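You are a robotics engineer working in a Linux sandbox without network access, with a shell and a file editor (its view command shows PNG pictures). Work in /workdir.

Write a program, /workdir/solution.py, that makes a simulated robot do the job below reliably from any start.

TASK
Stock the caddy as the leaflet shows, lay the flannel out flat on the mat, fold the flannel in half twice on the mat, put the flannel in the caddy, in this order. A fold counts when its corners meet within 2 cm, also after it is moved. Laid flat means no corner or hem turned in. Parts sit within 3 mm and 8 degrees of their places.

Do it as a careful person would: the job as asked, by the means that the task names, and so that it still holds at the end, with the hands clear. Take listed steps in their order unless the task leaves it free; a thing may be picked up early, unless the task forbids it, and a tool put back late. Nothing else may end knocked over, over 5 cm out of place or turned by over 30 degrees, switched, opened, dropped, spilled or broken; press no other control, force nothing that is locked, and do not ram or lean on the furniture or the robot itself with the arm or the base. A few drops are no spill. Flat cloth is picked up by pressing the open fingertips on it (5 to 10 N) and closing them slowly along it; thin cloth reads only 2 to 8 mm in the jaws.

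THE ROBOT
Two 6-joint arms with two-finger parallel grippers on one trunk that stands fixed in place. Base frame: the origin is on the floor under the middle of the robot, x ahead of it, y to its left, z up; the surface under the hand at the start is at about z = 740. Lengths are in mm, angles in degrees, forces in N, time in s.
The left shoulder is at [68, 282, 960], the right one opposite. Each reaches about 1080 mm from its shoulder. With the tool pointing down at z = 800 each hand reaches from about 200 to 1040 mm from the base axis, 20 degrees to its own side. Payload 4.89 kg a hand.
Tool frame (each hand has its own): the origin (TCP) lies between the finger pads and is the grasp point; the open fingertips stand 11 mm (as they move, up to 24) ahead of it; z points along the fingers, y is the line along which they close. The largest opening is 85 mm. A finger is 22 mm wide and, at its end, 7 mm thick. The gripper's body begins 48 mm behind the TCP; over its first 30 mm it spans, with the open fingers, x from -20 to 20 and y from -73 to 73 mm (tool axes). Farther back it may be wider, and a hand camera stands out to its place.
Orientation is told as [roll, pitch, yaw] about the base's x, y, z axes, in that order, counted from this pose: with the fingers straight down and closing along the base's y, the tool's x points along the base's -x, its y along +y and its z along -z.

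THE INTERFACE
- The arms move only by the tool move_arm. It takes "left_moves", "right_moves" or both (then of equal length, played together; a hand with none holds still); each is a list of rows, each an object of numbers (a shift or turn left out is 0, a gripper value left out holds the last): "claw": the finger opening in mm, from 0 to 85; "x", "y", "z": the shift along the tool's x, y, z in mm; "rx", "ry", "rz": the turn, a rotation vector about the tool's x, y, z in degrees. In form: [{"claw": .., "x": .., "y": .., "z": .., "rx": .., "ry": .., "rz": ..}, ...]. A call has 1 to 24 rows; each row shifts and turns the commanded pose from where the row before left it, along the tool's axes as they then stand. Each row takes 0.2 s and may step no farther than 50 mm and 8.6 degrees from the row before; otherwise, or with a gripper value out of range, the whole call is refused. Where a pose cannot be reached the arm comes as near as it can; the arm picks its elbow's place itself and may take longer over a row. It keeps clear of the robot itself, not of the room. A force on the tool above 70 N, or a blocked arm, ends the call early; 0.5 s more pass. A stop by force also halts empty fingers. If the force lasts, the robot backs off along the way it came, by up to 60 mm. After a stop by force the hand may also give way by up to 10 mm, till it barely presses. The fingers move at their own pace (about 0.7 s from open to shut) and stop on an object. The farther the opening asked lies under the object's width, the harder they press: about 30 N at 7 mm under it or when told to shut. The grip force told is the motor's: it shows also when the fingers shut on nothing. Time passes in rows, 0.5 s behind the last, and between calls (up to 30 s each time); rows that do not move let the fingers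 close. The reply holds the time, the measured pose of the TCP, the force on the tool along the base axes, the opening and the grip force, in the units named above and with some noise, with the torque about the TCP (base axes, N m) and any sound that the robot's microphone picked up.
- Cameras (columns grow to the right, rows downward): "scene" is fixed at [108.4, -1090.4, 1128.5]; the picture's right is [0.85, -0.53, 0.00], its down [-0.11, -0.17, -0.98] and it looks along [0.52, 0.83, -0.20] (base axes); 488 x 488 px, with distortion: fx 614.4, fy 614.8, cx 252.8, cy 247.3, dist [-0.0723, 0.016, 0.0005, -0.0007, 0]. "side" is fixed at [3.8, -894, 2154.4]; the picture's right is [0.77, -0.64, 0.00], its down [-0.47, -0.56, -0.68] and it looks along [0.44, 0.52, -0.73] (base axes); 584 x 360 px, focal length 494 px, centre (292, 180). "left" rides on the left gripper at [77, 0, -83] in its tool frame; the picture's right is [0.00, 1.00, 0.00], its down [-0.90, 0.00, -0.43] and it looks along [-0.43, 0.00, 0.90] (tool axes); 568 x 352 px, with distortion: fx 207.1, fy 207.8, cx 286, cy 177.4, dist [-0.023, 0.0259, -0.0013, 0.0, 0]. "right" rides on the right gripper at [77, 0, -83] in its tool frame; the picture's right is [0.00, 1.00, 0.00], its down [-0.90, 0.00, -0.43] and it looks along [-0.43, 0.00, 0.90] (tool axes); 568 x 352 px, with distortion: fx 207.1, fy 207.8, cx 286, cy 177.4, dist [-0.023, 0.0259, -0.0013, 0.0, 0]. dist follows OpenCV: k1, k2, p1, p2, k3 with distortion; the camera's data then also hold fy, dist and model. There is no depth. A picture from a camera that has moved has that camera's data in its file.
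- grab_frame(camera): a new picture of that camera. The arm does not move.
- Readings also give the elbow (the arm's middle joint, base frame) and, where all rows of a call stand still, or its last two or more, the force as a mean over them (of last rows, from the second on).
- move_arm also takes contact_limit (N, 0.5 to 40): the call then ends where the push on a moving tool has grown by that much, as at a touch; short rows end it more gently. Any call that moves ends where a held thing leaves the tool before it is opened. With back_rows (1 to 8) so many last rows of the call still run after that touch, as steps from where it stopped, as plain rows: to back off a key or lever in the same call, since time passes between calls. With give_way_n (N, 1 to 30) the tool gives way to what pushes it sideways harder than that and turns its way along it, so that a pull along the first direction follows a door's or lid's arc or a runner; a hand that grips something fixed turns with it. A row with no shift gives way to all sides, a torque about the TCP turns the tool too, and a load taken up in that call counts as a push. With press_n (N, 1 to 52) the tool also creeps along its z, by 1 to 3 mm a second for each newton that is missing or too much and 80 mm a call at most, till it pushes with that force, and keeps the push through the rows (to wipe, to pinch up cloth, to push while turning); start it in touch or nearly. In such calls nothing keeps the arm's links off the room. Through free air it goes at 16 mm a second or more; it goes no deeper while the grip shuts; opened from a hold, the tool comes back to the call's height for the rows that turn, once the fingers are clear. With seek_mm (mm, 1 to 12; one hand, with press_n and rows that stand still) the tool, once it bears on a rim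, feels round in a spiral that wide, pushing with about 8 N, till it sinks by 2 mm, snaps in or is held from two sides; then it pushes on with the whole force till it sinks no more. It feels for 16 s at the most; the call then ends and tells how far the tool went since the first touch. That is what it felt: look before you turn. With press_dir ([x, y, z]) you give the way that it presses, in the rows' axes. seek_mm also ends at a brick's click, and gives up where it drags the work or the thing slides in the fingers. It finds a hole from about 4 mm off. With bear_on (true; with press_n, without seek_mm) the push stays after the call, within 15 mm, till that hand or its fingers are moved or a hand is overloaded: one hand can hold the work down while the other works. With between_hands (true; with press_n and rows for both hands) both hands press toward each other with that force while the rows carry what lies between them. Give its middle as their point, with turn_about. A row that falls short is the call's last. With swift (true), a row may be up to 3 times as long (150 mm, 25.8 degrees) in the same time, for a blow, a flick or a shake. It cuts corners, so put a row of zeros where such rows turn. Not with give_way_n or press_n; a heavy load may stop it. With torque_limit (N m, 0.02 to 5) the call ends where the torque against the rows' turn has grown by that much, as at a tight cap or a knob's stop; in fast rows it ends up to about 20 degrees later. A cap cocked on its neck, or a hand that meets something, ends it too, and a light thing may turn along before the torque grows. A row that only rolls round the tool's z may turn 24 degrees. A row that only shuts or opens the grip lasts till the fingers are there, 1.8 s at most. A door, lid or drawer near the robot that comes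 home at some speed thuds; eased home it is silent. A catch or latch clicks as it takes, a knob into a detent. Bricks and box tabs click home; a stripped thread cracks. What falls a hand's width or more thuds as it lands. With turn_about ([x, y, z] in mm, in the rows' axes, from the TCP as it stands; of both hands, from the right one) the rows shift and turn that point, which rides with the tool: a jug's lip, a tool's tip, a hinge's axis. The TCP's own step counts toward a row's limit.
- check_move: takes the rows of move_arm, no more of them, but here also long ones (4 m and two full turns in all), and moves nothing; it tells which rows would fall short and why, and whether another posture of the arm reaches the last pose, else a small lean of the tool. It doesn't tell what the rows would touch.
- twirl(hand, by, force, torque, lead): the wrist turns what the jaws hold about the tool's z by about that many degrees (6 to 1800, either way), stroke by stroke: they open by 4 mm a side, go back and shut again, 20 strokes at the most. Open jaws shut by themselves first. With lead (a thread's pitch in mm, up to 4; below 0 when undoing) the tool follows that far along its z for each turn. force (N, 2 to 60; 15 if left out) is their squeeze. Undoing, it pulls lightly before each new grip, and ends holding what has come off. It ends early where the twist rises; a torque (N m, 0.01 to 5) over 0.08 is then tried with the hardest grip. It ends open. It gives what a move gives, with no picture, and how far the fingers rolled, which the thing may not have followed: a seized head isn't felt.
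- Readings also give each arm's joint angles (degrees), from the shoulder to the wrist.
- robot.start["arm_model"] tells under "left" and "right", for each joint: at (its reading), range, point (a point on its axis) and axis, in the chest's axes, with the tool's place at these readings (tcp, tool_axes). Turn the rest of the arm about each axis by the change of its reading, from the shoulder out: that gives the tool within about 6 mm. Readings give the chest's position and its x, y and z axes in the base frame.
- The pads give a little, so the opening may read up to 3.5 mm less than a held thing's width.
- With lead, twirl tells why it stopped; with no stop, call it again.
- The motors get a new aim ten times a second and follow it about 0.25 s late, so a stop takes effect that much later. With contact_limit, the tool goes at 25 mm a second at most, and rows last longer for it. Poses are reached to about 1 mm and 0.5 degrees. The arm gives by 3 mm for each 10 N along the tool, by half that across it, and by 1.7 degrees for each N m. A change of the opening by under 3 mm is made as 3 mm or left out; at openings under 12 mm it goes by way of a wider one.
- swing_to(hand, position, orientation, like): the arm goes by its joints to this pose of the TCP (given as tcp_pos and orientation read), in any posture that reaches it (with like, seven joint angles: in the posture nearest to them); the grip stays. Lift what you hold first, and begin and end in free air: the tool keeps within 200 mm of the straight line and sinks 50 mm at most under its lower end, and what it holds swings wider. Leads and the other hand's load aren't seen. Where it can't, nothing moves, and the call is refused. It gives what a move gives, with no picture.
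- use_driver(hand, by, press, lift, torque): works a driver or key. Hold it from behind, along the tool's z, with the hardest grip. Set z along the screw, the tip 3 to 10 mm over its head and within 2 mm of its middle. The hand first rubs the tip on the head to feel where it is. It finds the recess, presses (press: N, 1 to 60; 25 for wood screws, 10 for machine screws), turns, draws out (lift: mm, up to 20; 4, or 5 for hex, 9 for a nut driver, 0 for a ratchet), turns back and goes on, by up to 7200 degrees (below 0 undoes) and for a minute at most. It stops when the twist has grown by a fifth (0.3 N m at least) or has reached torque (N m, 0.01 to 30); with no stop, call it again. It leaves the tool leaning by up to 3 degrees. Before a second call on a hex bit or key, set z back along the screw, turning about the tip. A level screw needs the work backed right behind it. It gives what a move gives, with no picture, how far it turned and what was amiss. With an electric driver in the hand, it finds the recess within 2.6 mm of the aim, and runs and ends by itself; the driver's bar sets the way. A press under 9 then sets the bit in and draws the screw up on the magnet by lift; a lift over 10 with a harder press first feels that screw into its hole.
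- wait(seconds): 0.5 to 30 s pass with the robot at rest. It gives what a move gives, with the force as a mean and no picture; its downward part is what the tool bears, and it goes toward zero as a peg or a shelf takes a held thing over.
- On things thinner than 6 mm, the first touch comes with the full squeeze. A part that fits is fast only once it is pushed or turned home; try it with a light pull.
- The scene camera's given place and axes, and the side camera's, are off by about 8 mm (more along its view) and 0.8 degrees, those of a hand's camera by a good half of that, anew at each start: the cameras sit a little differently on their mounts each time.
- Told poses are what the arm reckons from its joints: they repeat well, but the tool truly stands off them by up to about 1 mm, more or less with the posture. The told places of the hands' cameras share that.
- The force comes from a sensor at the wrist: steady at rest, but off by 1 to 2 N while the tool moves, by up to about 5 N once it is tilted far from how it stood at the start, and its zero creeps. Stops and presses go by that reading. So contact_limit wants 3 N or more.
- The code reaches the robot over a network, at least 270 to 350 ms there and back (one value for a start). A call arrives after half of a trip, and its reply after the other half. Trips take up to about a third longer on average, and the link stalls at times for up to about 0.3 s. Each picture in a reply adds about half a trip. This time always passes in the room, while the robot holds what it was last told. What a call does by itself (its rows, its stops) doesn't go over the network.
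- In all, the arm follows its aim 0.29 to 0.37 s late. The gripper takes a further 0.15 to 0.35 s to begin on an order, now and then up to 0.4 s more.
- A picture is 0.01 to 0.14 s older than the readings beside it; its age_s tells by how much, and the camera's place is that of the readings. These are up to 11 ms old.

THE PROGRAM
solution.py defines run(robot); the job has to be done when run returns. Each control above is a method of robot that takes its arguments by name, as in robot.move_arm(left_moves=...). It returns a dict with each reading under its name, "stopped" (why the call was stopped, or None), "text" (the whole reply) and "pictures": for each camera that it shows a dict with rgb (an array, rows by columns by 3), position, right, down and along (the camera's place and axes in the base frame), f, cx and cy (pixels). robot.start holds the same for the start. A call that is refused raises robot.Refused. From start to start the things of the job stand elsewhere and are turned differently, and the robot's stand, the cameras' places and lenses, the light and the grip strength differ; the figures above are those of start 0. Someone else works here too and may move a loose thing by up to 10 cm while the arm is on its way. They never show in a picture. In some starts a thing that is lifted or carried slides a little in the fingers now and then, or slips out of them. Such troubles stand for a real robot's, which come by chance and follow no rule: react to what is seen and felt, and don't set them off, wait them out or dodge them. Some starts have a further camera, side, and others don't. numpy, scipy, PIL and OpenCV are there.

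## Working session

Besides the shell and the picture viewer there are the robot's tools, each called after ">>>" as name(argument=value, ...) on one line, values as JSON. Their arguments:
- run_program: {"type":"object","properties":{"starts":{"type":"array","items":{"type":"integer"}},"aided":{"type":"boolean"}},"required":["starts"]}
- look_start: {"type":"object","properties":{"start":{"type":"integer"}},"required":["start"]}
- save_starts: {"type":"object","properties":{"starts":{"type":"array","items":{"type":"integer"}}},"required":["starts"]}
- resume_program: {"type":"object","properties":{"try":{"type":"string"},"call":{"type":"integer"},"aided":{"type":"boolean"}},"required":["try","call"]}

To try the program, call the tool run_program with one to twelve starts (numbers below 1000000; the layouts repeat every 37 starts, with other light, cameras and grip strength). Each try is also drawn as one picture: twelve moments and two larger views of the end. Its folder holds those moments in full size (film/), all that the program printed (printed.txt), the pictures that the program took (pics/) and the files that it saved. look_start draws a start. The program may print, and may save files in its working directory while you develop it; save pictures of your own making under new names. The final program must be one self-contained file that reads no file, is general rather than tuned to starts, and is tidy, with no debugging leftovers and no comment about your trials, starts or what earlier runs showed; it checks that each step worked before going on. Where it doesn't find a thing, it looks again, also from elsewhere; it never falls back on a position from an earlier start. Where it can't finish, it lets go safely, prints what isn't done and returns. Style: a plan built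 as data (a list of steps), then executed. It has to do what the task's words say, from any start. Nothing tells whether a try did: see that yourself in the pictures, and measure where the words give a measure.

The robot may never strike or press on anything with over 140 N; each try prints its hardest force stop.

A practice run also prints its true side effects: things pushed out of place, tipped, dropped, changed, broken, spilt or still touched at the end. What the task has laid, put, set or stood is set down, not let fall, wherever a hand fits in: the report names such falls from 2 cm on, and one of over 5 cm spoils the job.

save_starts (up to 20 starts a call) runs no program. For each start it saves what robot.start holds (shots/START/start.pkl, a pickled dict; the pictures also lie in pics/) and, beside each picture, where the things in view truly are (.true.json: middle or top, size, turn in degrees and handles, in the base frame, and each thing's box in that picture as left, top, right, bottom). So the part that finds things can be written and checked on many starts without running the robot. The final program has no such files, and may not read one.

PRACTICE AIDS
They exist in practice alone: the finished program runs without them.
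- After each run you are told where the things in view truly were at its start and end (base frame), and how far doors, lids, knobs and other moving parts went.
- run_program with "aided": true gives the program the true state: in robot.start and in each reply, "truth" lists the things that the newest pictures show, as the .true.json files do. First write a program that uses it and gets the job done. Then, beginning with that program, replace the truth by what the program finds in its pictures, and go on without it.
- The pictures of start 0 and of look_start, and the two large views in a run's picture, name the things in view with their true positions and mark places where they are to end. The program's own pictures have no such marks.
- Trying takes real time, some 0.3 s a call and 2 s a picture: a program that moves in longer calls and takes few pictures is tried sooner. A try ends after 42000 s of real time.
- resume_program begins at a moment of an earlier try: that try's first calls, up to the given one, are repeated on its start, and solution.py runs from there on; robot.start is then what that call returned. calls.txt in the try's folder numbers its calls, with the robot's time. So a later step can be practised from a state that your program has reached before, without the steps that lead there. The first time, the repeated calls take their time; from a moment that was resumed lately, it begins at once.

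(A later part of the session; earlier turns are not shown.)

```bash
cd /workdir; ls; ls src dev | head -150; wc -l src/*.py solution.py
```

```text
__pycache__
dev
pics
runs
shots
solution.py
src
start0
v
dev:
a_core_old.txt
base0.py
build.sh
c_see_old.py
c_see_v1.txt
c_see_v2.txt
c_see_v3.txt
c_see_v4.txt
cam.py
chain.py
chain2.py
e1.py
e2.py
e3.py
e4.py
e5.py
e6.py
ed.py
exp1.py
exp10.py
exp11.py
exp12.py
exp13.py
exp14.py
exp15.py
exp16.py
exp17.py
exp18.py
exp2.py
exp3.py
exp4.py
exp5.py
exp6.py
exp7.py
exp8.py
exp9.py
f_fold_saddle.py
f_fold_v1.txt
f_fold_v10.txt
f_fold_v11.txt
f_fold_v12.txt
f_fold_v2.txt
f_fold_v3.txt
f_fold_v4.txt
f_fold_v5.txt
f_fold_v6old.txt
f_fold_v7.txt
f_fold_v8.txt
f_fold_v9.txt
full.sh
hp.py
lc.sh
lg.sh
lib.py
log.txt
lp.py
ls.py
mock.py
mont.py
mounts.pkl
ov.py
ovs.py
pm.py
pq.py
pz.py
sh.py
states.py
t1.py
t10.py
t11.py
t12.py
t13.py
t14.py
t15.py
t16.py
t17.py
t18.py
t2.py
t20.py
t21.py
t22.py
t23.py
t24.py
t25.py
t26.py
t27.py
t28.py
t29.py
t3.py
t30.py
t31.py
t32.py
t33.py
t34.py
t35.py
t36.py
t37.py
t38.py
t39.py
t4.py
t40.py
t41.py
t42.py
t43.py
t44.py
t45.py
t46.py
t47.py
t48.py
t49.py
t5.py
t50.py
t51.py
t52.py
t53.py
t54.py
t55.py
t56.py
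t57.py
t58.py
t59.py
t6.py
t60.py
t61.py
t62.py
t63.py
t7.py
t8.py
t9.py
tv.py
xc.py
zc.py

src:
a_core.py
b_fit.py
c_see.py
d_bench.py
e_stock.py
f_fold.py
g_plan.py
   343 src/a_core.py
   151 src/b_fit.py
   114 src/c_see.py
   306 src/d_bench.py
   335 src/e_stock.py
   527 src/f_fold.py
    61 src/g_plan.py
  1837 solution.py
  3674 total
```

```bash
cd /workdir; cat src/f_fold.py
```

```text
# ---------------------------------------------------------------- handling the flannel

FINGERTIPS = tip_ahead(0.0)
PINCH_FORCE, WIPE_FORCE, WIPE_OPENING, STIFFNESS = 5.0, 5.5, 14.0, 0.75
SHUTTING = np.array([1, 1, 1, 0.6, 0.3, 0, 0])
UPRIGHT = np.zeros((2, 2))
CLEAR = pose((600, -120, 950), 20)
MIDDLE = np.array(MAT_SIZE) / 2
BRINK, OVERHANG, MARGIN = -25.5, 22.0, 36.0
APPROACH = ((50, 130, 25), (12, 75, 44), (0, 45, 50), (0, 0, 50))
SCOOP = ((15, -13, 85), (15, -13, 52), (11.5, -9.5, 40), (7.5, -6.5, 28), (4, -3, 16), (0, 0, 0))
SCOOP_CREASE = ((15, -12, 85), (20, -4, 64), (15, 2, 52), (11.5, 4, 40), (7.5, 2, 28), (4, 0, 16), (0, -1.5, 0))


class Pinch(NamedTuple):
    """A way to take the flannel: how far from its edge, with which opening, and how far the fingers lean toward the cloth."""
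    bite: float
    opening: float
    lean: float = 0.0

    def deeper(self, by):
        return Pinch(self.bite + by, self.opening + by, self.lean)


CORNER_PINCH = Pinch(14.0, 40.0)


class Hands:
    """What the hands do with cloth. Points are given in the mat's frame, which lies at its near right corner."""

    def __init__(self, rig, bench):
        self.rig, self.bench = rig, bench
        self.reversed = dict.fromkeys(HANDS, 0.0)
        self.grips = {}
        self.corners = None

    @property
    def mat(self):
        return level_frame(self.bench.mat, MAT_TOP) @ frame(at_height(-MIDDLE, 0))

    def reaching(self, hand, point, yaw, ahead=0.0, lean=(0.0, 0.0), toward=None):
        return leant_to_reach(hand, carried(self.mat, point), yaw + self.bench.mat[2], ahead, lean, toward)

    def fingertips(self, hand):
        q = self.rig.aim[hand]
        return carried(np.linalg.inv(self.mat), q[:3] + FINGERTIPS * tool_axes(q)[:, 2])

    def span(self):
        return norm(self.fingertips("left") - self.fingertips("right"))

    def along(self):
        return bearing(self.fingertips("left") - self.fingertips("right"))

    def holds(self, hand):
        return 0.45 < self.rig.opening(hand) < 20

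    def go(self, paths, **options):
        """Move the hands, and make sure that they get there."""
        stopped = self.rig.move(paths, **options)
        if stopped:
            log("SHORT", stopped)  #D
            raise Mishap

    def carry(self, paths, **options):
        """Move the hands, and make sure that they still hold the flannel."""
        self.go(paths, **options)
        if not all(map(self.holds, paths)):
            log("LOST")  #D
            raise Mishap

    def outline(self, hand, spot, half):
        return outline_in(self.rig.look(hand), self.mat, spot, half)

    def overview(self, hands=HANDS):
        """The flannel's outline, seen from high above the mat; of the hands only these move."""
        goals = {"left": self.reaching("left", (140, 180, 360), 0.0), "right": CLEAR}
        self.go({hand: [at_least(self.rig.aim[hand], 880), goals[hand]] for hand in hands}, claw={"left": 85})
        log("OVERVIEW")  #D
        return self.outline("left", MIDDLE, 460)

    def over(self, hand, tip, pinch, yaw, rise):
        """The pose in which the open fingertips stand so far above the cloth, in front of the tip."""
        point = at_height(tip.inside(pinch.bite), 4 + rise)
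        toward = tip.inward + 180 * (heading(tip.inward) @ (carried(self.mat, point) - shoulder(hand))[:2] < 0)
        q = self.reaching(hand, point, yaw + wrap(tip.inward - yaw, 180), tip_ahead(pinch.opening), pinch.lean * heading(tip.inward), toward)
        return shifted(q, PAD_WIDTH / 2 * np.sin(np.radians(norm(q[3:5]))) * UP)

    def has_room(self, hand, tip, yaw):
        """Whether the hand can pinch this tip without touching the caddy or what stands in it."""
        q = self.over(hand, tip, CORNER_PINCH, yaw, 0)
        points = carried(frame(q[:3], tool_axes(q)), hand_points(CORNER_PINCH.opening, 10))
        return all(np.maximum(block.gap(points), points[:, 2] - block.top).min() > 5 for block in self.bench.caddy_blocks() + self.bench.part_blocks(None))

    def take(self, holds):
        """Look closely at each hand's tip and pinch it up; a hold is a tip, a pinch and about the hand's yaw."""
        rig = self.rig

        def lookout(hand, tip, pinch, yaw, rise=75.0):
            return self.over(hand, tip, pinch._replace(lean=pinch.lean * (hand == "right")), yaw, rise)

        self.go({hand: [at_least(rig.aim[hand], 880), lookout(hand, *hold, 130), lookout(hand, *hold)] for hand, hold in holds.items()},
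                claw={hand: pinch.opening for hand, (_, pinch, _) in holds.items()})
        tips = {hand: tip.refound(self.outline(hand, tip.point, 90)) for hand, (tip, _, _) in holds.items()}
        for hand, (_, pinch, yaw) in holds.items():
            tip = tips[hand]
            while not self.pinch_up(hand, tip, pinch, yaw):
                pinch = pinch.deeper(4.0)
                if pinch.bite > CORNER_PINCH.bite + 8:
                    raise Mishap
                self.go({hand: [lookout(hand, tip, pinch, yaw)]}, claw={hand: pinch.opening})
                tip = tip.refound(self.outline(hand, tip.point, 90))

    def pinch_up(self, hand, tip, pinch, yaw):
        """Press the open fingertips on the cloth at this tip and close them slowly; tells whether they hold it."""
        rig = self.rig
        if not self.has_room(hand, tip, yaw):
            raise Mishap
        log("PINCH", hand, tip.point, tip.inward, norm(self.over(hand, tip, pinch, yaw, 0)[3:5]))  #D
        self.go({hand: [self.over(hand, tip, pinch, yaw, rise) for rise in (45, 15, 0)]})
        rig.grip({hand: pinch.opening * SHUTTING}, press_n=PINCH_FORCE, press_dir=downward(rig.aim[hand]))
        rig.move({hand: [shifted(rig.aim[hand], 4 * UP)]})
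        log("HOLDS", hand, rig.opening(hand))  #D
        self.reversed[hand] = 180.0 * (abs(wrap(tip.inward - rig.aim[hand][5])) > 90)
        return self.holds(hand)

    def press_on(self, spots):
        """Press each hand's fingertips on the cloth at its spot [x, y, yaw]."""
        self.go({hand: [self.reaching(hand, at_height(spot, rise), spot[2], FINGERTIPS) for rise in (107, 27, 6)] for hand, spot in spots.items()},
                claw=dict.fromkeys(spots, WIPE_OPENING))
        self.rig.grip(dict.fromkeys(spots, [WIPE_OPENING] * 4), press_n=WIPE_FORCE)

    def slide(self, ways):
        """Drag the cloth along under the pressing fingertips, and lift them off it."""
        self.go({hand: [shifted(self.rig.aim[hand], self.mat[:3, :2] @ way)] * 2 for hand, way in ways.items()}, step=8, press_n=WIPE_FORCE)
        self.go({hand: [shifted(self.rig.aim[hand], 18 * UP)] * 3 for hand in ways}, claw=dict.fromkeys(ways, 32))

    def let_go(self, hands):
        """Press the pinched corners on the ground and open the fingers on them, which draws the pinch out again."""
        rig = self.rig
        rig.grip({hand: [0, 0, 0, 0, 18, 18, 32, 32, 42, 42, 50] for hand in hands}, press_n=4.0, press_dir=downward(rig.aim[hands[0]]))
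        rig.move({hand: [shifted(rig.aim[hand], 70 * UP)] for hand in hands}, step=35)

    def park(self, hand):
        """Open the hand and take it aside; the left arm gives way where the arms would meet."""
        rig = self.rig
        rig.grip({hand: [50]})
        for _ in range(3):
            if not rig.move({hand: [at_least(rig.aim[hand], 900), PARKED[hand]]}):
                return
            rig.move({"left": [shifted(rig.aim["left"], (0, 60, 30))]})

    def put_down(self):
        """Bring the flannel down on the mat, if a hand still holds it, and open the hands."""
        rig = self.rig
        hand = next(filter(self.holds, HANDS), None)
        for other in HANDS[::-1]:
            if other != hand:
                self.park(other)
        if hand:
            rig.move({hand: [at_least(rig.aim[hand], 950)] + [self.held(hand, station, 45) for station in ((190, 190, 420), (90, 90, 25))]})
            rig.grip({hand: [50]})

    def fetch(self, outline):
        """Bring the flannel back to the middle of the mat, from the caddy or from the table's edge."""
        tips = [Tip(point, 90.0) for point in (outline[::15] + outline.mean(axis=0)) / 2 if point[0] > 10]
        tip = next((tip for tip in sorted(tips, key=lambda tip: norm(tip.point - MIDDLE)) if self.has_room("left", tip, 0.0)), None)
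        if tip is None:
            raise Failed("the flannel lies where no hand can pinch it")
        log("FETCH", tip)  #D
        self.park("right")
        self.go({"left": [self.over("left", tip, CORNER_PINCH, 0.0, 150)]}, claw={"left": CORNER_PINCH.opening})
        self.pinch_up("left", tip, CORNER_PINCH, 0.0)
        self.put_down()

    def held(self, hand, point, inward, lean=(0.0, 0.0)):
        """The pose in which the hand holds its tip at this point, with the cloth toward inward."""
        return self.reaching(hand, point, wrap(inward - self.reversed[hand]), FINGERTIPS, lean)

    def holding(self, point, along, span, leans=UPRIGHT):
        """The poses in which the hands hold a line that runs from this point."""
        end = point + at_height(span * heading(along), 0)
        return {"left": self.held("left", end, along + 180, leans[0]), "right": self.held("right", point, along, leans[1])}

    def follow(self, stations, **options):
        self.carry(paths_of(stations), **options)

    def stretch(self, poses, span, most, pull=3.0):
        """Widen the span until the cloth between the hands is taut; poses(span) tells where the hands are."""
        rig, pulls = self.rig, []
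        for span in np.arange(span, max(span + 1, most), 7.0):
            self.follow([poses(span)] * 3)
            pulls.append((rig.force("right") - rig.force("left"))[:2] @ heading(self.along()) / 2)
            if pulls[-1] - min(pulls) > 0.7 * pull:
                break
        log("STRETCH", span, np.round(np.array(pulls) - min(pulls), 1).tolist())  #D
        return span - max(pulls[-1] - min(pulls) - pull, 0) / STIFFNESS

    def hem_at(self, place, ahead, rise, pitch, wider=0.0):
        """The poses in which the fingertips hold a hem, with its middle so far ahead of this place [x, y, yaw].

        At a pitch of 0 the fingers point down, at 90 ahead; they are pitched otherwise where an arm needs that to reach."""
        for extra in sorted(range(-20, 21, 2), key=abs) + [0]:
            hem = self.mat @ level_frame(place) @ frame((ahead, 0, rise), turn_matrix("y", -pitch - extra))
            poses = {hand: pose_of(hem @ frame((0, SIDE[hand] * wider / 2, 0)) @ grip) for hand, grip in self.grips.items()}
            if all(Posture(hand, q).spare > 4 for hand, q in poses.items()):
                break
        return poses

    def hem_path(self, place, stations):
        return paths_of([self.hem_at(place, *station) for station in stations])

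    def near_ends(self, ends):
        """Where the near hem, which lies about between this right and left end, truly has its ends.

        It is seen at a slant, so that what droops over the table's edge counts with its length."""
        x, y = ends.mean(axis=0)
        goals = {"left": self.reaching("left", (max(x, BRINK - OVERHANG) - 57, y, 127), 0.0, lean=(12.0, 0.0)), "right": CLEAR}
        self.go({hand: [at_least(self.rig.aim[hand], 850), goals[hand]] for hand in HANDS}, claw={"left": 85})
        ends = ends_of(self.outline("left", (x, y), 230)) + (2, 0)
        log("ENDS", *ends)  #D
        return ends

    def overhang(self, ends):
        """Drag the near hem until it stands out over the table's edge; returns its right and left end."""
        hands = HANDS[::-1]
        for behind, inset in ((52, 32), (56, 32), (64, 45), (48, 58)):
            misses, slack = BRINK - OVERHANG - ends[:, 0], np.clip(CLOTH - norm(ends[1] - ends[0]), 0, 16)
            if np.abs(misses).max() < 6:
                break
            spots = {hand: (max(end[0] + behind, 12), end[1] - SIDE[hand] * inset, -45 * SIDE[hand]) for hand, end in zip(hands, ends)}
            self.press_on(spots)
            self.slide({hand: (max(miss + 4 * (miss > 4), -8 - spots[hand][0]), SIDE[hand] * slack / 2) for hand, miss in zip(hands, misses)})
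            ends = self.near_ends(ends + np.outer(misses, (1, 0)))
        return ends

    def choose_grips(self, span, ways):
        """Settle how the hands are to hold a hem, so far apart: how far each one's fingers point to the left, and its yaw."""
        self.grips = {}
        for hand, (toe, yaw) in zip(HANDS, ways):
            slant = PAD_WIDTH / 2 * np.sin(np.radians(toe))
            tips = (0, SIDE[hand] * span / 2 + slant, abs(slant))
            self.grips[hand] = frame(tips, turn_matrix("x", toe) @ turn_matrix("z", yaw) @ TOOL_DOWN) @ frame(-FINGERTIPS * UP)
            self.reversed[hand] = -yaw

    def take_by_faces(self, ends, ways, layers=1):
        """Take the near hem by its faces, close to its right and left end, where it stands out over the table's edge.

        Returns the place of the grip, the hem's length, and how far the right and the left hand bite."""
        for inset in (20, 32, 24):
            ends = self.near_ends(ends)
            if layers == 1:
                ends = self.overhang(ends)
            place, width = np.array([BRINK - 1.5, ends[:, 1].mean(), 0.0]), norm(ends[1] - ends[0])
            self.choose_grips(width - 2 * inset, ways)
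            self.go(self.hem_path(place, APPROACH), claw=dict.fromkeys(HANDS, 85))
            for ahead, rise, opening in SCOOP_CREASE if layers == 4 else SCOOP:
                self.go(self.hem_path(place, [(ahead, rise + 2 * (layers - 1), 50)]), claw=dict.fromkeys(HANDS, opening))
            self.rig.grip(dict.fromkeys(HANDS, [0, 0]))
            log("HOLDS faces", self.rig.opening("left"), self.rig.opening("right"), place[0] - ends[::-1, 0])  #D
            for hand in HANDS: self.rig.look(hand)  #D
            if all(1.0 < self.rig.opening(hand) < 7 * layers for hand in HANDS):
                self.carry(self.hem_path(place, [(10, 40, 50)]))
                return place, width, place[0] - ends[:, 0]
            self.rig.grip(dict.fromkeys(HANDS, [85]))
            self.go(self.hem_path(place, APPROACH[-2::-1]))
        raise Mishap

    def release_hem(self, place, station, way, layers=1):
        """Open the fingers at this station and take them that way off the hem."""
        ahead, rise, pitch = station
        for hand in self.grips: self.rig.look(hand)  #D
        self.rig.grip(dict.fromkeys(HANDS, [12 + 3 * layers]))
        self.go(self.hem_path(place, [(ahead + way, rise, pitch), (ahead + way, rise + 40, pitch), (ahead, 125, np.clip(pitch, -15, 25))]), step=20)


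def paths_of(stations):
    return {hand: [poses[hand] for poses in stations] for hand in stations[0]}


def leans_of(poses):
    return np.array([poses[hand][3:5] for hand in HANDS])


def line_between(right, left):
    """The place [x, y, yaw] midway between these points, facing so that they lie on its right and left."""
    return at_height((right + left) / 2, bearing(left - right) - 90)


# ---------------------------------------------------------------- spreading the flannel

FLING = ((106, 317), (-19, 307), (86, 307), (206, 287), (236, 307), (216, 267), (216, 137), (161, 47), (76, 28), (34, 16))


class Spreader(Hands):
    """Lays the flannel out flat."""

    def draw_out(self, tip):
        """Lift the flannel by this tip and draw it across the mat; returns the tip that trails behind."""
        def on_diagonal(ahead, rise):
            return self.held("left", (ahead, ahead + 12, rise), 225)

        self.take({"left": (tip, CORNER_PINCH, 0.0)})
        path = [shifted(self.rig.aim["left"], 150 * UP), on_diagonal(80, 435)] + [on_diagonal(30, 435)] * 4
        self.carry({"left": path + [on_diagonal(65, 385), on_diagonal(232, 170), on_diagonal(327, 25)]}, step=38)
        self.go({"right": [self.reaching("right", (40, 60, 200), 45.0)]}, claw={"right": 50})
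        log("TAILPIC")  #D
        outline = self.outline("right", (100, 120), 190)
        return tip_at(outline, extreme(outline, 225))

    def take_diagonal(self, tip):
        """Get the flannel by two opposite corners."""
        for least in (390, 385, 375, 365, 340):
            tip = self.draw_out(tip)
            length = norm(tip.point - self.fingertips("left")[:2])
            log("TAIL", tip.point, tip.inward, length)  #D
            if length > least and tip.point[0] > max(-35, tip.point[1] - 135) and self.has_room("right", tip, 45.0):
                return self.take({"right": (tip, CORNER_PINCH, 45.0)})
            self.rig.grip({"left": [50]})
            self.go({"left": [shifted(self.rig.aim["left"], 80 * UP)], "right": [CLEAR]})
        raise Mishap

    def open_up(self, outline):
        """Get the heaped flannel by two neighbouring corners: lay it as a triangle, and change the left hand over to the apex."""
        tips = [tip_at(outline, extreme(outline, angle)) for angle in (233, 180, 135, 45)]
        tips = [tip for tip in tips if tip.point.min() > -20 and self.has_room("left", tip, 0.0)]
        if not tips:
            self.fetch(outline)
            raise Mishap
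        self.take_diagonal(tips[0])
        span = self.span() - 10
        leans = leans_of(self.holding((260, 30, 290), 90, span + 20))

        def poses(span, ahead=260.0, rise=290.0):
            return self.holding((ahead, 30, rise), 90, span, min(1.0, rise / 250) * leans)

        self.follow([poses(span, 90, 150), poses(span)], step=35)
        span = self.stretch(poses, span, min(span + 70, 430), 1.5)
        log("LAY triangle", span)  #D
        self.follow([poses(span, 260, 255), poses(span, 150, 130), poses(span, 50, 40), poses(span, 15, 12)], step=35)
        self.let_go(["left"])
        outline = self.overview(["left"])
        apex = tip_at(outline, extreme(outline, 0))
        way = 70 * heading(bearing(apex.point - self.fingertips("right")[:2]) - 96)
        self.press_on({"left": at_height(apex.inside(34), 0.0)})
        self.slide({"left": way})
        outline = self.overview(["left"])
        self.take({"left": (tip_at(outline, extreme(outline, -15)), CORNER_PINCH, 0.0)})
        log("SPAN", self.span())  #D
        if not 170 < self.span() < 320:
            raise Mishap

    def take_near_hem(self, corners):
        along = bearing(corners[3] - corners[0])
        self.take({"right": (Tip(corners[0], along - 45), CORNER_PINCH, 45.0), "left": (Tip(corners[3], along - 135), CORNER_PINCH, -45.0)})

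    def draw_over_edge(self):
        """Hang the held hem before the table and draw the flannel up over the edge, which smooths out its other end."""
        span, turn = self.span() - 10, 90 - self.along()

        def poses(span, ahead=-50.0, rise=335.0, share=0.0):
            lean = np.array([[8.0, 0.0], [30.0, 22.0]]) * min(1.0, rise / 150)
            return self.holding((ahead, MARGIN, rise), 90 - share * turn, span, lean)

        self.follow([poses(span, 35, 150, 1.0), poses(span, 35, 300, 0.7), poses(span, 10, 335, 0.35), poses(span)], step=35)
        span = self.stretch(poses, span, 310)
        log("LAY edge", span)  #D
        self.follow([poses(span, *station) for station in ((-80, 335), (-80, 170), (200, 200), (235, 150), (235, 20))], step=30)
        self.rig.grip(dict.fromkeys(HANDS, [30]))
        self.go({hand: [shifted(self.rig.aim[hand], (-10, -10, 70))] for hand in HANDS})

    def fling(self, ends):
        """Lift the near hem, pull it taut, fling the flannel out over the mat and draw it back."""
        self.take_by_faces(ends, ((15.0, -90.0), (40.0, -90.0)))
        place = np.array([0.0, MARGIN + CLOTH / 2, 0.0])

        def poses(wider, ahead=136.0, rise=317.0):
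            return self.hem_at(place, ahead, rise, 40.0, wider)

        self.follow([poses(-3, 26, 147), poses(-3)], step=35)
        wider = self.stretch(poses, -3, 30, 1.5)
        log("LAY fling", wider)  #D
        self.follow([poses(wider, 186)] * 4)
        self.follow([poses(wider, *station) for station in FLING], step=149, turn=25, swift=True)
        self.release_hem(place, (*FLING[-1], 40.0), -28.0)

    def stroke_out(self, tip):
        """Stroke a corner that stands up or lies turned over outward."""
        def at(depth, rise):
            return self.reaching("left", at_height(tip.inside(depth), rise), wrap(tip.inward, 180), FINGERTIPS)

        self.go({"left": [at(55, 90), at(55, 25), at(55, 9)]}, claw={"left": 0})
        self.go({"left": [at(40, 6.5), at(20, 6), at(2, 6), at(2, 25)]}, step=10)

    def lies_flat(self, outline, play):
        """Whether the flannel lies flat within this play, after any corners that are turned in have been stroked once."""
        for last in (False, True):
            self.corners = square_of(outline)
            sides, strays = sides_of(self.corners), misfit(outline, self.corners)
            log("FLAT?", coverage(outline), sides, strays.max(), strays[:, 0])  #D
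            square, turned = sides.min() > CLOTH - 6 and sides.max() < CLOTH + 16 and strays[:, 5:-4].max() < play, self.corners[strays[:, 0] > play]
            if last or not square or not len(turned):
                return square and not len(turned), outline
            for corner in turned:
                log("IRON", corner)  #D
                self.stroke_out(Tip(corner, bearing(self.corners.mean(axis=0) - corner)))
            outline = self.overview()

    def spread(self):
        """Open the flannel, smooth it and fling it out, whichever its outline calls for, until it lies flat."""
        flings, flung = 0, False
        self.put_down()
        for _ in range(18):
            try:
                outline = self.overview()
                if coverage(outline) > 0.9:
                    flat, outline = self.lies_flat(outline, 9.7 if flings < 3 else 13.0)
                    if flat:
                        return
                if self.rig.reading["t"] > LIMIT: raise Failed("LIMIT")  #D
                corners = corners_of(outline)
                hem, bow = sides_of(corners)[3], misfit(outline, corners)[3].max()
                log("HEM", hem, coverage(outline), bow)  #D
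                opened = 210 < hem < 335 and coverage(outline) > 0.4
                pinchable = opened and self.has_room("right", Tip(corners[0], 45.0), 45.0)
                flung = opened and hem > 285 and bow < 14 and corners[0, 1] > -12 and not (flung and pinchable)
                if flung:
                    self.fling(ends_of(outline))
                    flings += 1
                    continue
                if pinchable:
                    self.take_near_hem(corners)
                else:
                    self.open_up(outline)
                self.draw_over_edge()
            except Mishap:
                where()  #D
                flung = False
                self.put_down()
        raise Failed("the flannel would not lie flat")


# ---------------------------------------------------------------- folding the flannel

LAY_HALF = ((63, 318, 0),) * 4 + ((63, 297, 0), (42, 279, -3), (-33, 258, -10), (-141, 224, -22), (-191, 190, -30), (-198, 155, -30))
DRAW_HALF = ((-135, 130, 30), (-165, 180, 20), (-191, 190, 10), (-198, 155, 10))
LAY_PACKET = ((66, 194, 15), (90, 184, 15), (90, 184, 15), (90, 148, 15), (70, 125, 15), (20, 93, 18), (-34, 51, 22), (-62, 19, 22))


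class Folder(Spreader):
    """Folds the flannel and puts it away."""

    def lower_hem(self, place, width):
        """Bring the held hem over the one that lies about at this place; returns that one's right and left end, and whether they lie out."""
        self.carry(self.hem_path(place, [(-61, 64, -20)]), step=25)
        tips = {hand: Tip(placed((0, SIDE[hand] * width / 2), place), place[2] - SIDE[hand] * 135) for hand in HANDS[::-1]}
        outlines = {hand: self.outline(hand, tip.point, 110) for hand, tip in tips.items()}
        ends = np.array([tip.squared(outlines[hand]) for hand, tip in tips.items()])
        log("LOWER", *ends, [norm(outlines[hand] - end).min().round(1) for hand, end in zip(tips, ends)])  #D
        return ends, all(norm(outlines[hand] - end).min() < 13 for hand, end in zip(tips, ends))

    def lay_on(self, ends, bites, layers):
        """Lay the held hem on the one that has these ends."""
        goal = line_between(*ends - np.outer(bites, heading(line_between(*ends)[2]))) + (0, V["aside"] * (layers > 1), 0)
        stations = (-35, 36, -25), (0, 13 + 3 * layers, -27)
        self.carry(self.hem_path(goal, stations), step=15)
        self.release_hem(goal, stations[-1], 20, layers)

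    def check_folds(self, outline, length, width):
        """Make sure that the flannel lies as a neat oblong of this size."""
        self.corners = square_of(outline)
        misses, strays = sides_of(self.corners) - (length, width, length, width), misfit(outline, self.corners)
        log("FOLDED", sides_of(self.corners), strays.max(axis=1), self.corners.round().tolist())  #D
        if misses.min() < -12 or misses.max() > 18 or strays.max() > 16:
            raise Mishap

    def fold_once(self):
        """Lift the flannel by its near hem, turn it a quarter, and lay it double, with one end over the table's edge."""
        start, width, bites = self.take_by_faces(self.corners[[0, 3]], ((26.0, 90.0), (35.0, 90.0)))
        top, place = np.array([70.0, start[1], 0.0]), np.array([BRINK - OVERHANG + 7 + width / 2, 55.0, -90.0])
        self.follow([self.hem_at(start, 55, 157, 40), self.hem_at(top, 0, 318, 20)]
                    + [self.hem_at(top + share * (place - top), 60 * share, 318, 20 * (1 - share)) for share in (0.25, 0.5, 0.75, 1.0)], step=30)
        for play in (6, 6, 9, 12):
            self.carry(self.hem_path(place, LAY_HALF), step=25)
            ends, whole = self.lower_hem(place, width)
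            miss = BRINK - OVERHANG - ends[0, 0]
            if whole and abs(miss) < play:
                self.lay_on(ends, bites, 1)
                return self.check_folds(self.overview(), CLOTH, CLOTH / 2)
            self.carry(self.hem_path(place, [(-28, 183, -10)]))
            place[0] += 0.85 * miss
        raise Mishap

    def fold_again(self):
        """Draw the doubled flannel back by its near end and lay that on the far end, so that the crease stands out over the table's edge."""
        start, width, bites = self.take_by_faces(self.corners[[0, 3]], ((-22.0, 90.0), (30.0, 90.0)), 2)
        hem = np.array([BRINK - OVERHANG + CLOTH / 2, start[1], 0.0])
        place = hem + (V["draw"], 0, 0)
        for _ in range(4):
            self.carry(self.hem_path(place, DRAW_HALF), step=25)
            ends, _ = self.lower_hem(hem, width)
            miss = ends[:, 0].mean() - hem[0]
            if miss < 6:
                self.lay_on(ends, bites, 2)
                return self.check_folds(self.overview(), CLOTH / 2, CLOTH / 2)
            place[0] -= miss
        raise Mishap

    def stow(self):
        """Take the folded flannel by its crease, draw it wholly on to the mat to settle it, and lay it in the caddy's tray."""
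        start = self.take_by_faces(self.corners[[0, 3]], ((0.0, -90.0), (35.0, -90.0)), 4)[0]
        rest, tray = np.array([110.0, start[1], 0.0]), self.bench.in_caddy(TRAY_MIDDLE)
        tray = at_height(carried(np.linalg.inv(self.mat), at_height(tray, MAT_TOP)), tray[2] - self.bench.mat[2])
        self.carry(self.hem_path(start, ((40, 100, 40), (80, 160, 25))), step=25)
        self.carry(self.hem_path(rest, LAY_PACKET + LAY_PACKET[-1:] * 10), step=20)
        for hand in HANDS: self.rig.look(hand)  #D
        self.carry(self.hem_path(rest, ((-30, 100, 20), (10, 194, 15))), step=25)
        self.rig.look("scene")  #D
        self.carry(self.hem_path(tray, LAY_PACKET), step=20)
        self.release_hem(tray, LAY_PACKET[-1], -4, 4)
        self.go({"right": [PARKED["right"]], "left": [self.reaching("left", at_height(tray[:2] + (20, 0), 220), 0.0)]}, claw={"left": 85})
        log("STOWED")  #D
        outline = outline_in(self.rig.look("left"), self.mat @ level_frame(tray, 10.0), (0, 0), 160, 1)
        self.check_folds(outline, CLOTH / 2, CLOTH / 2)
        if np.abs(outline).max() > 112:
            raise Mishap
```

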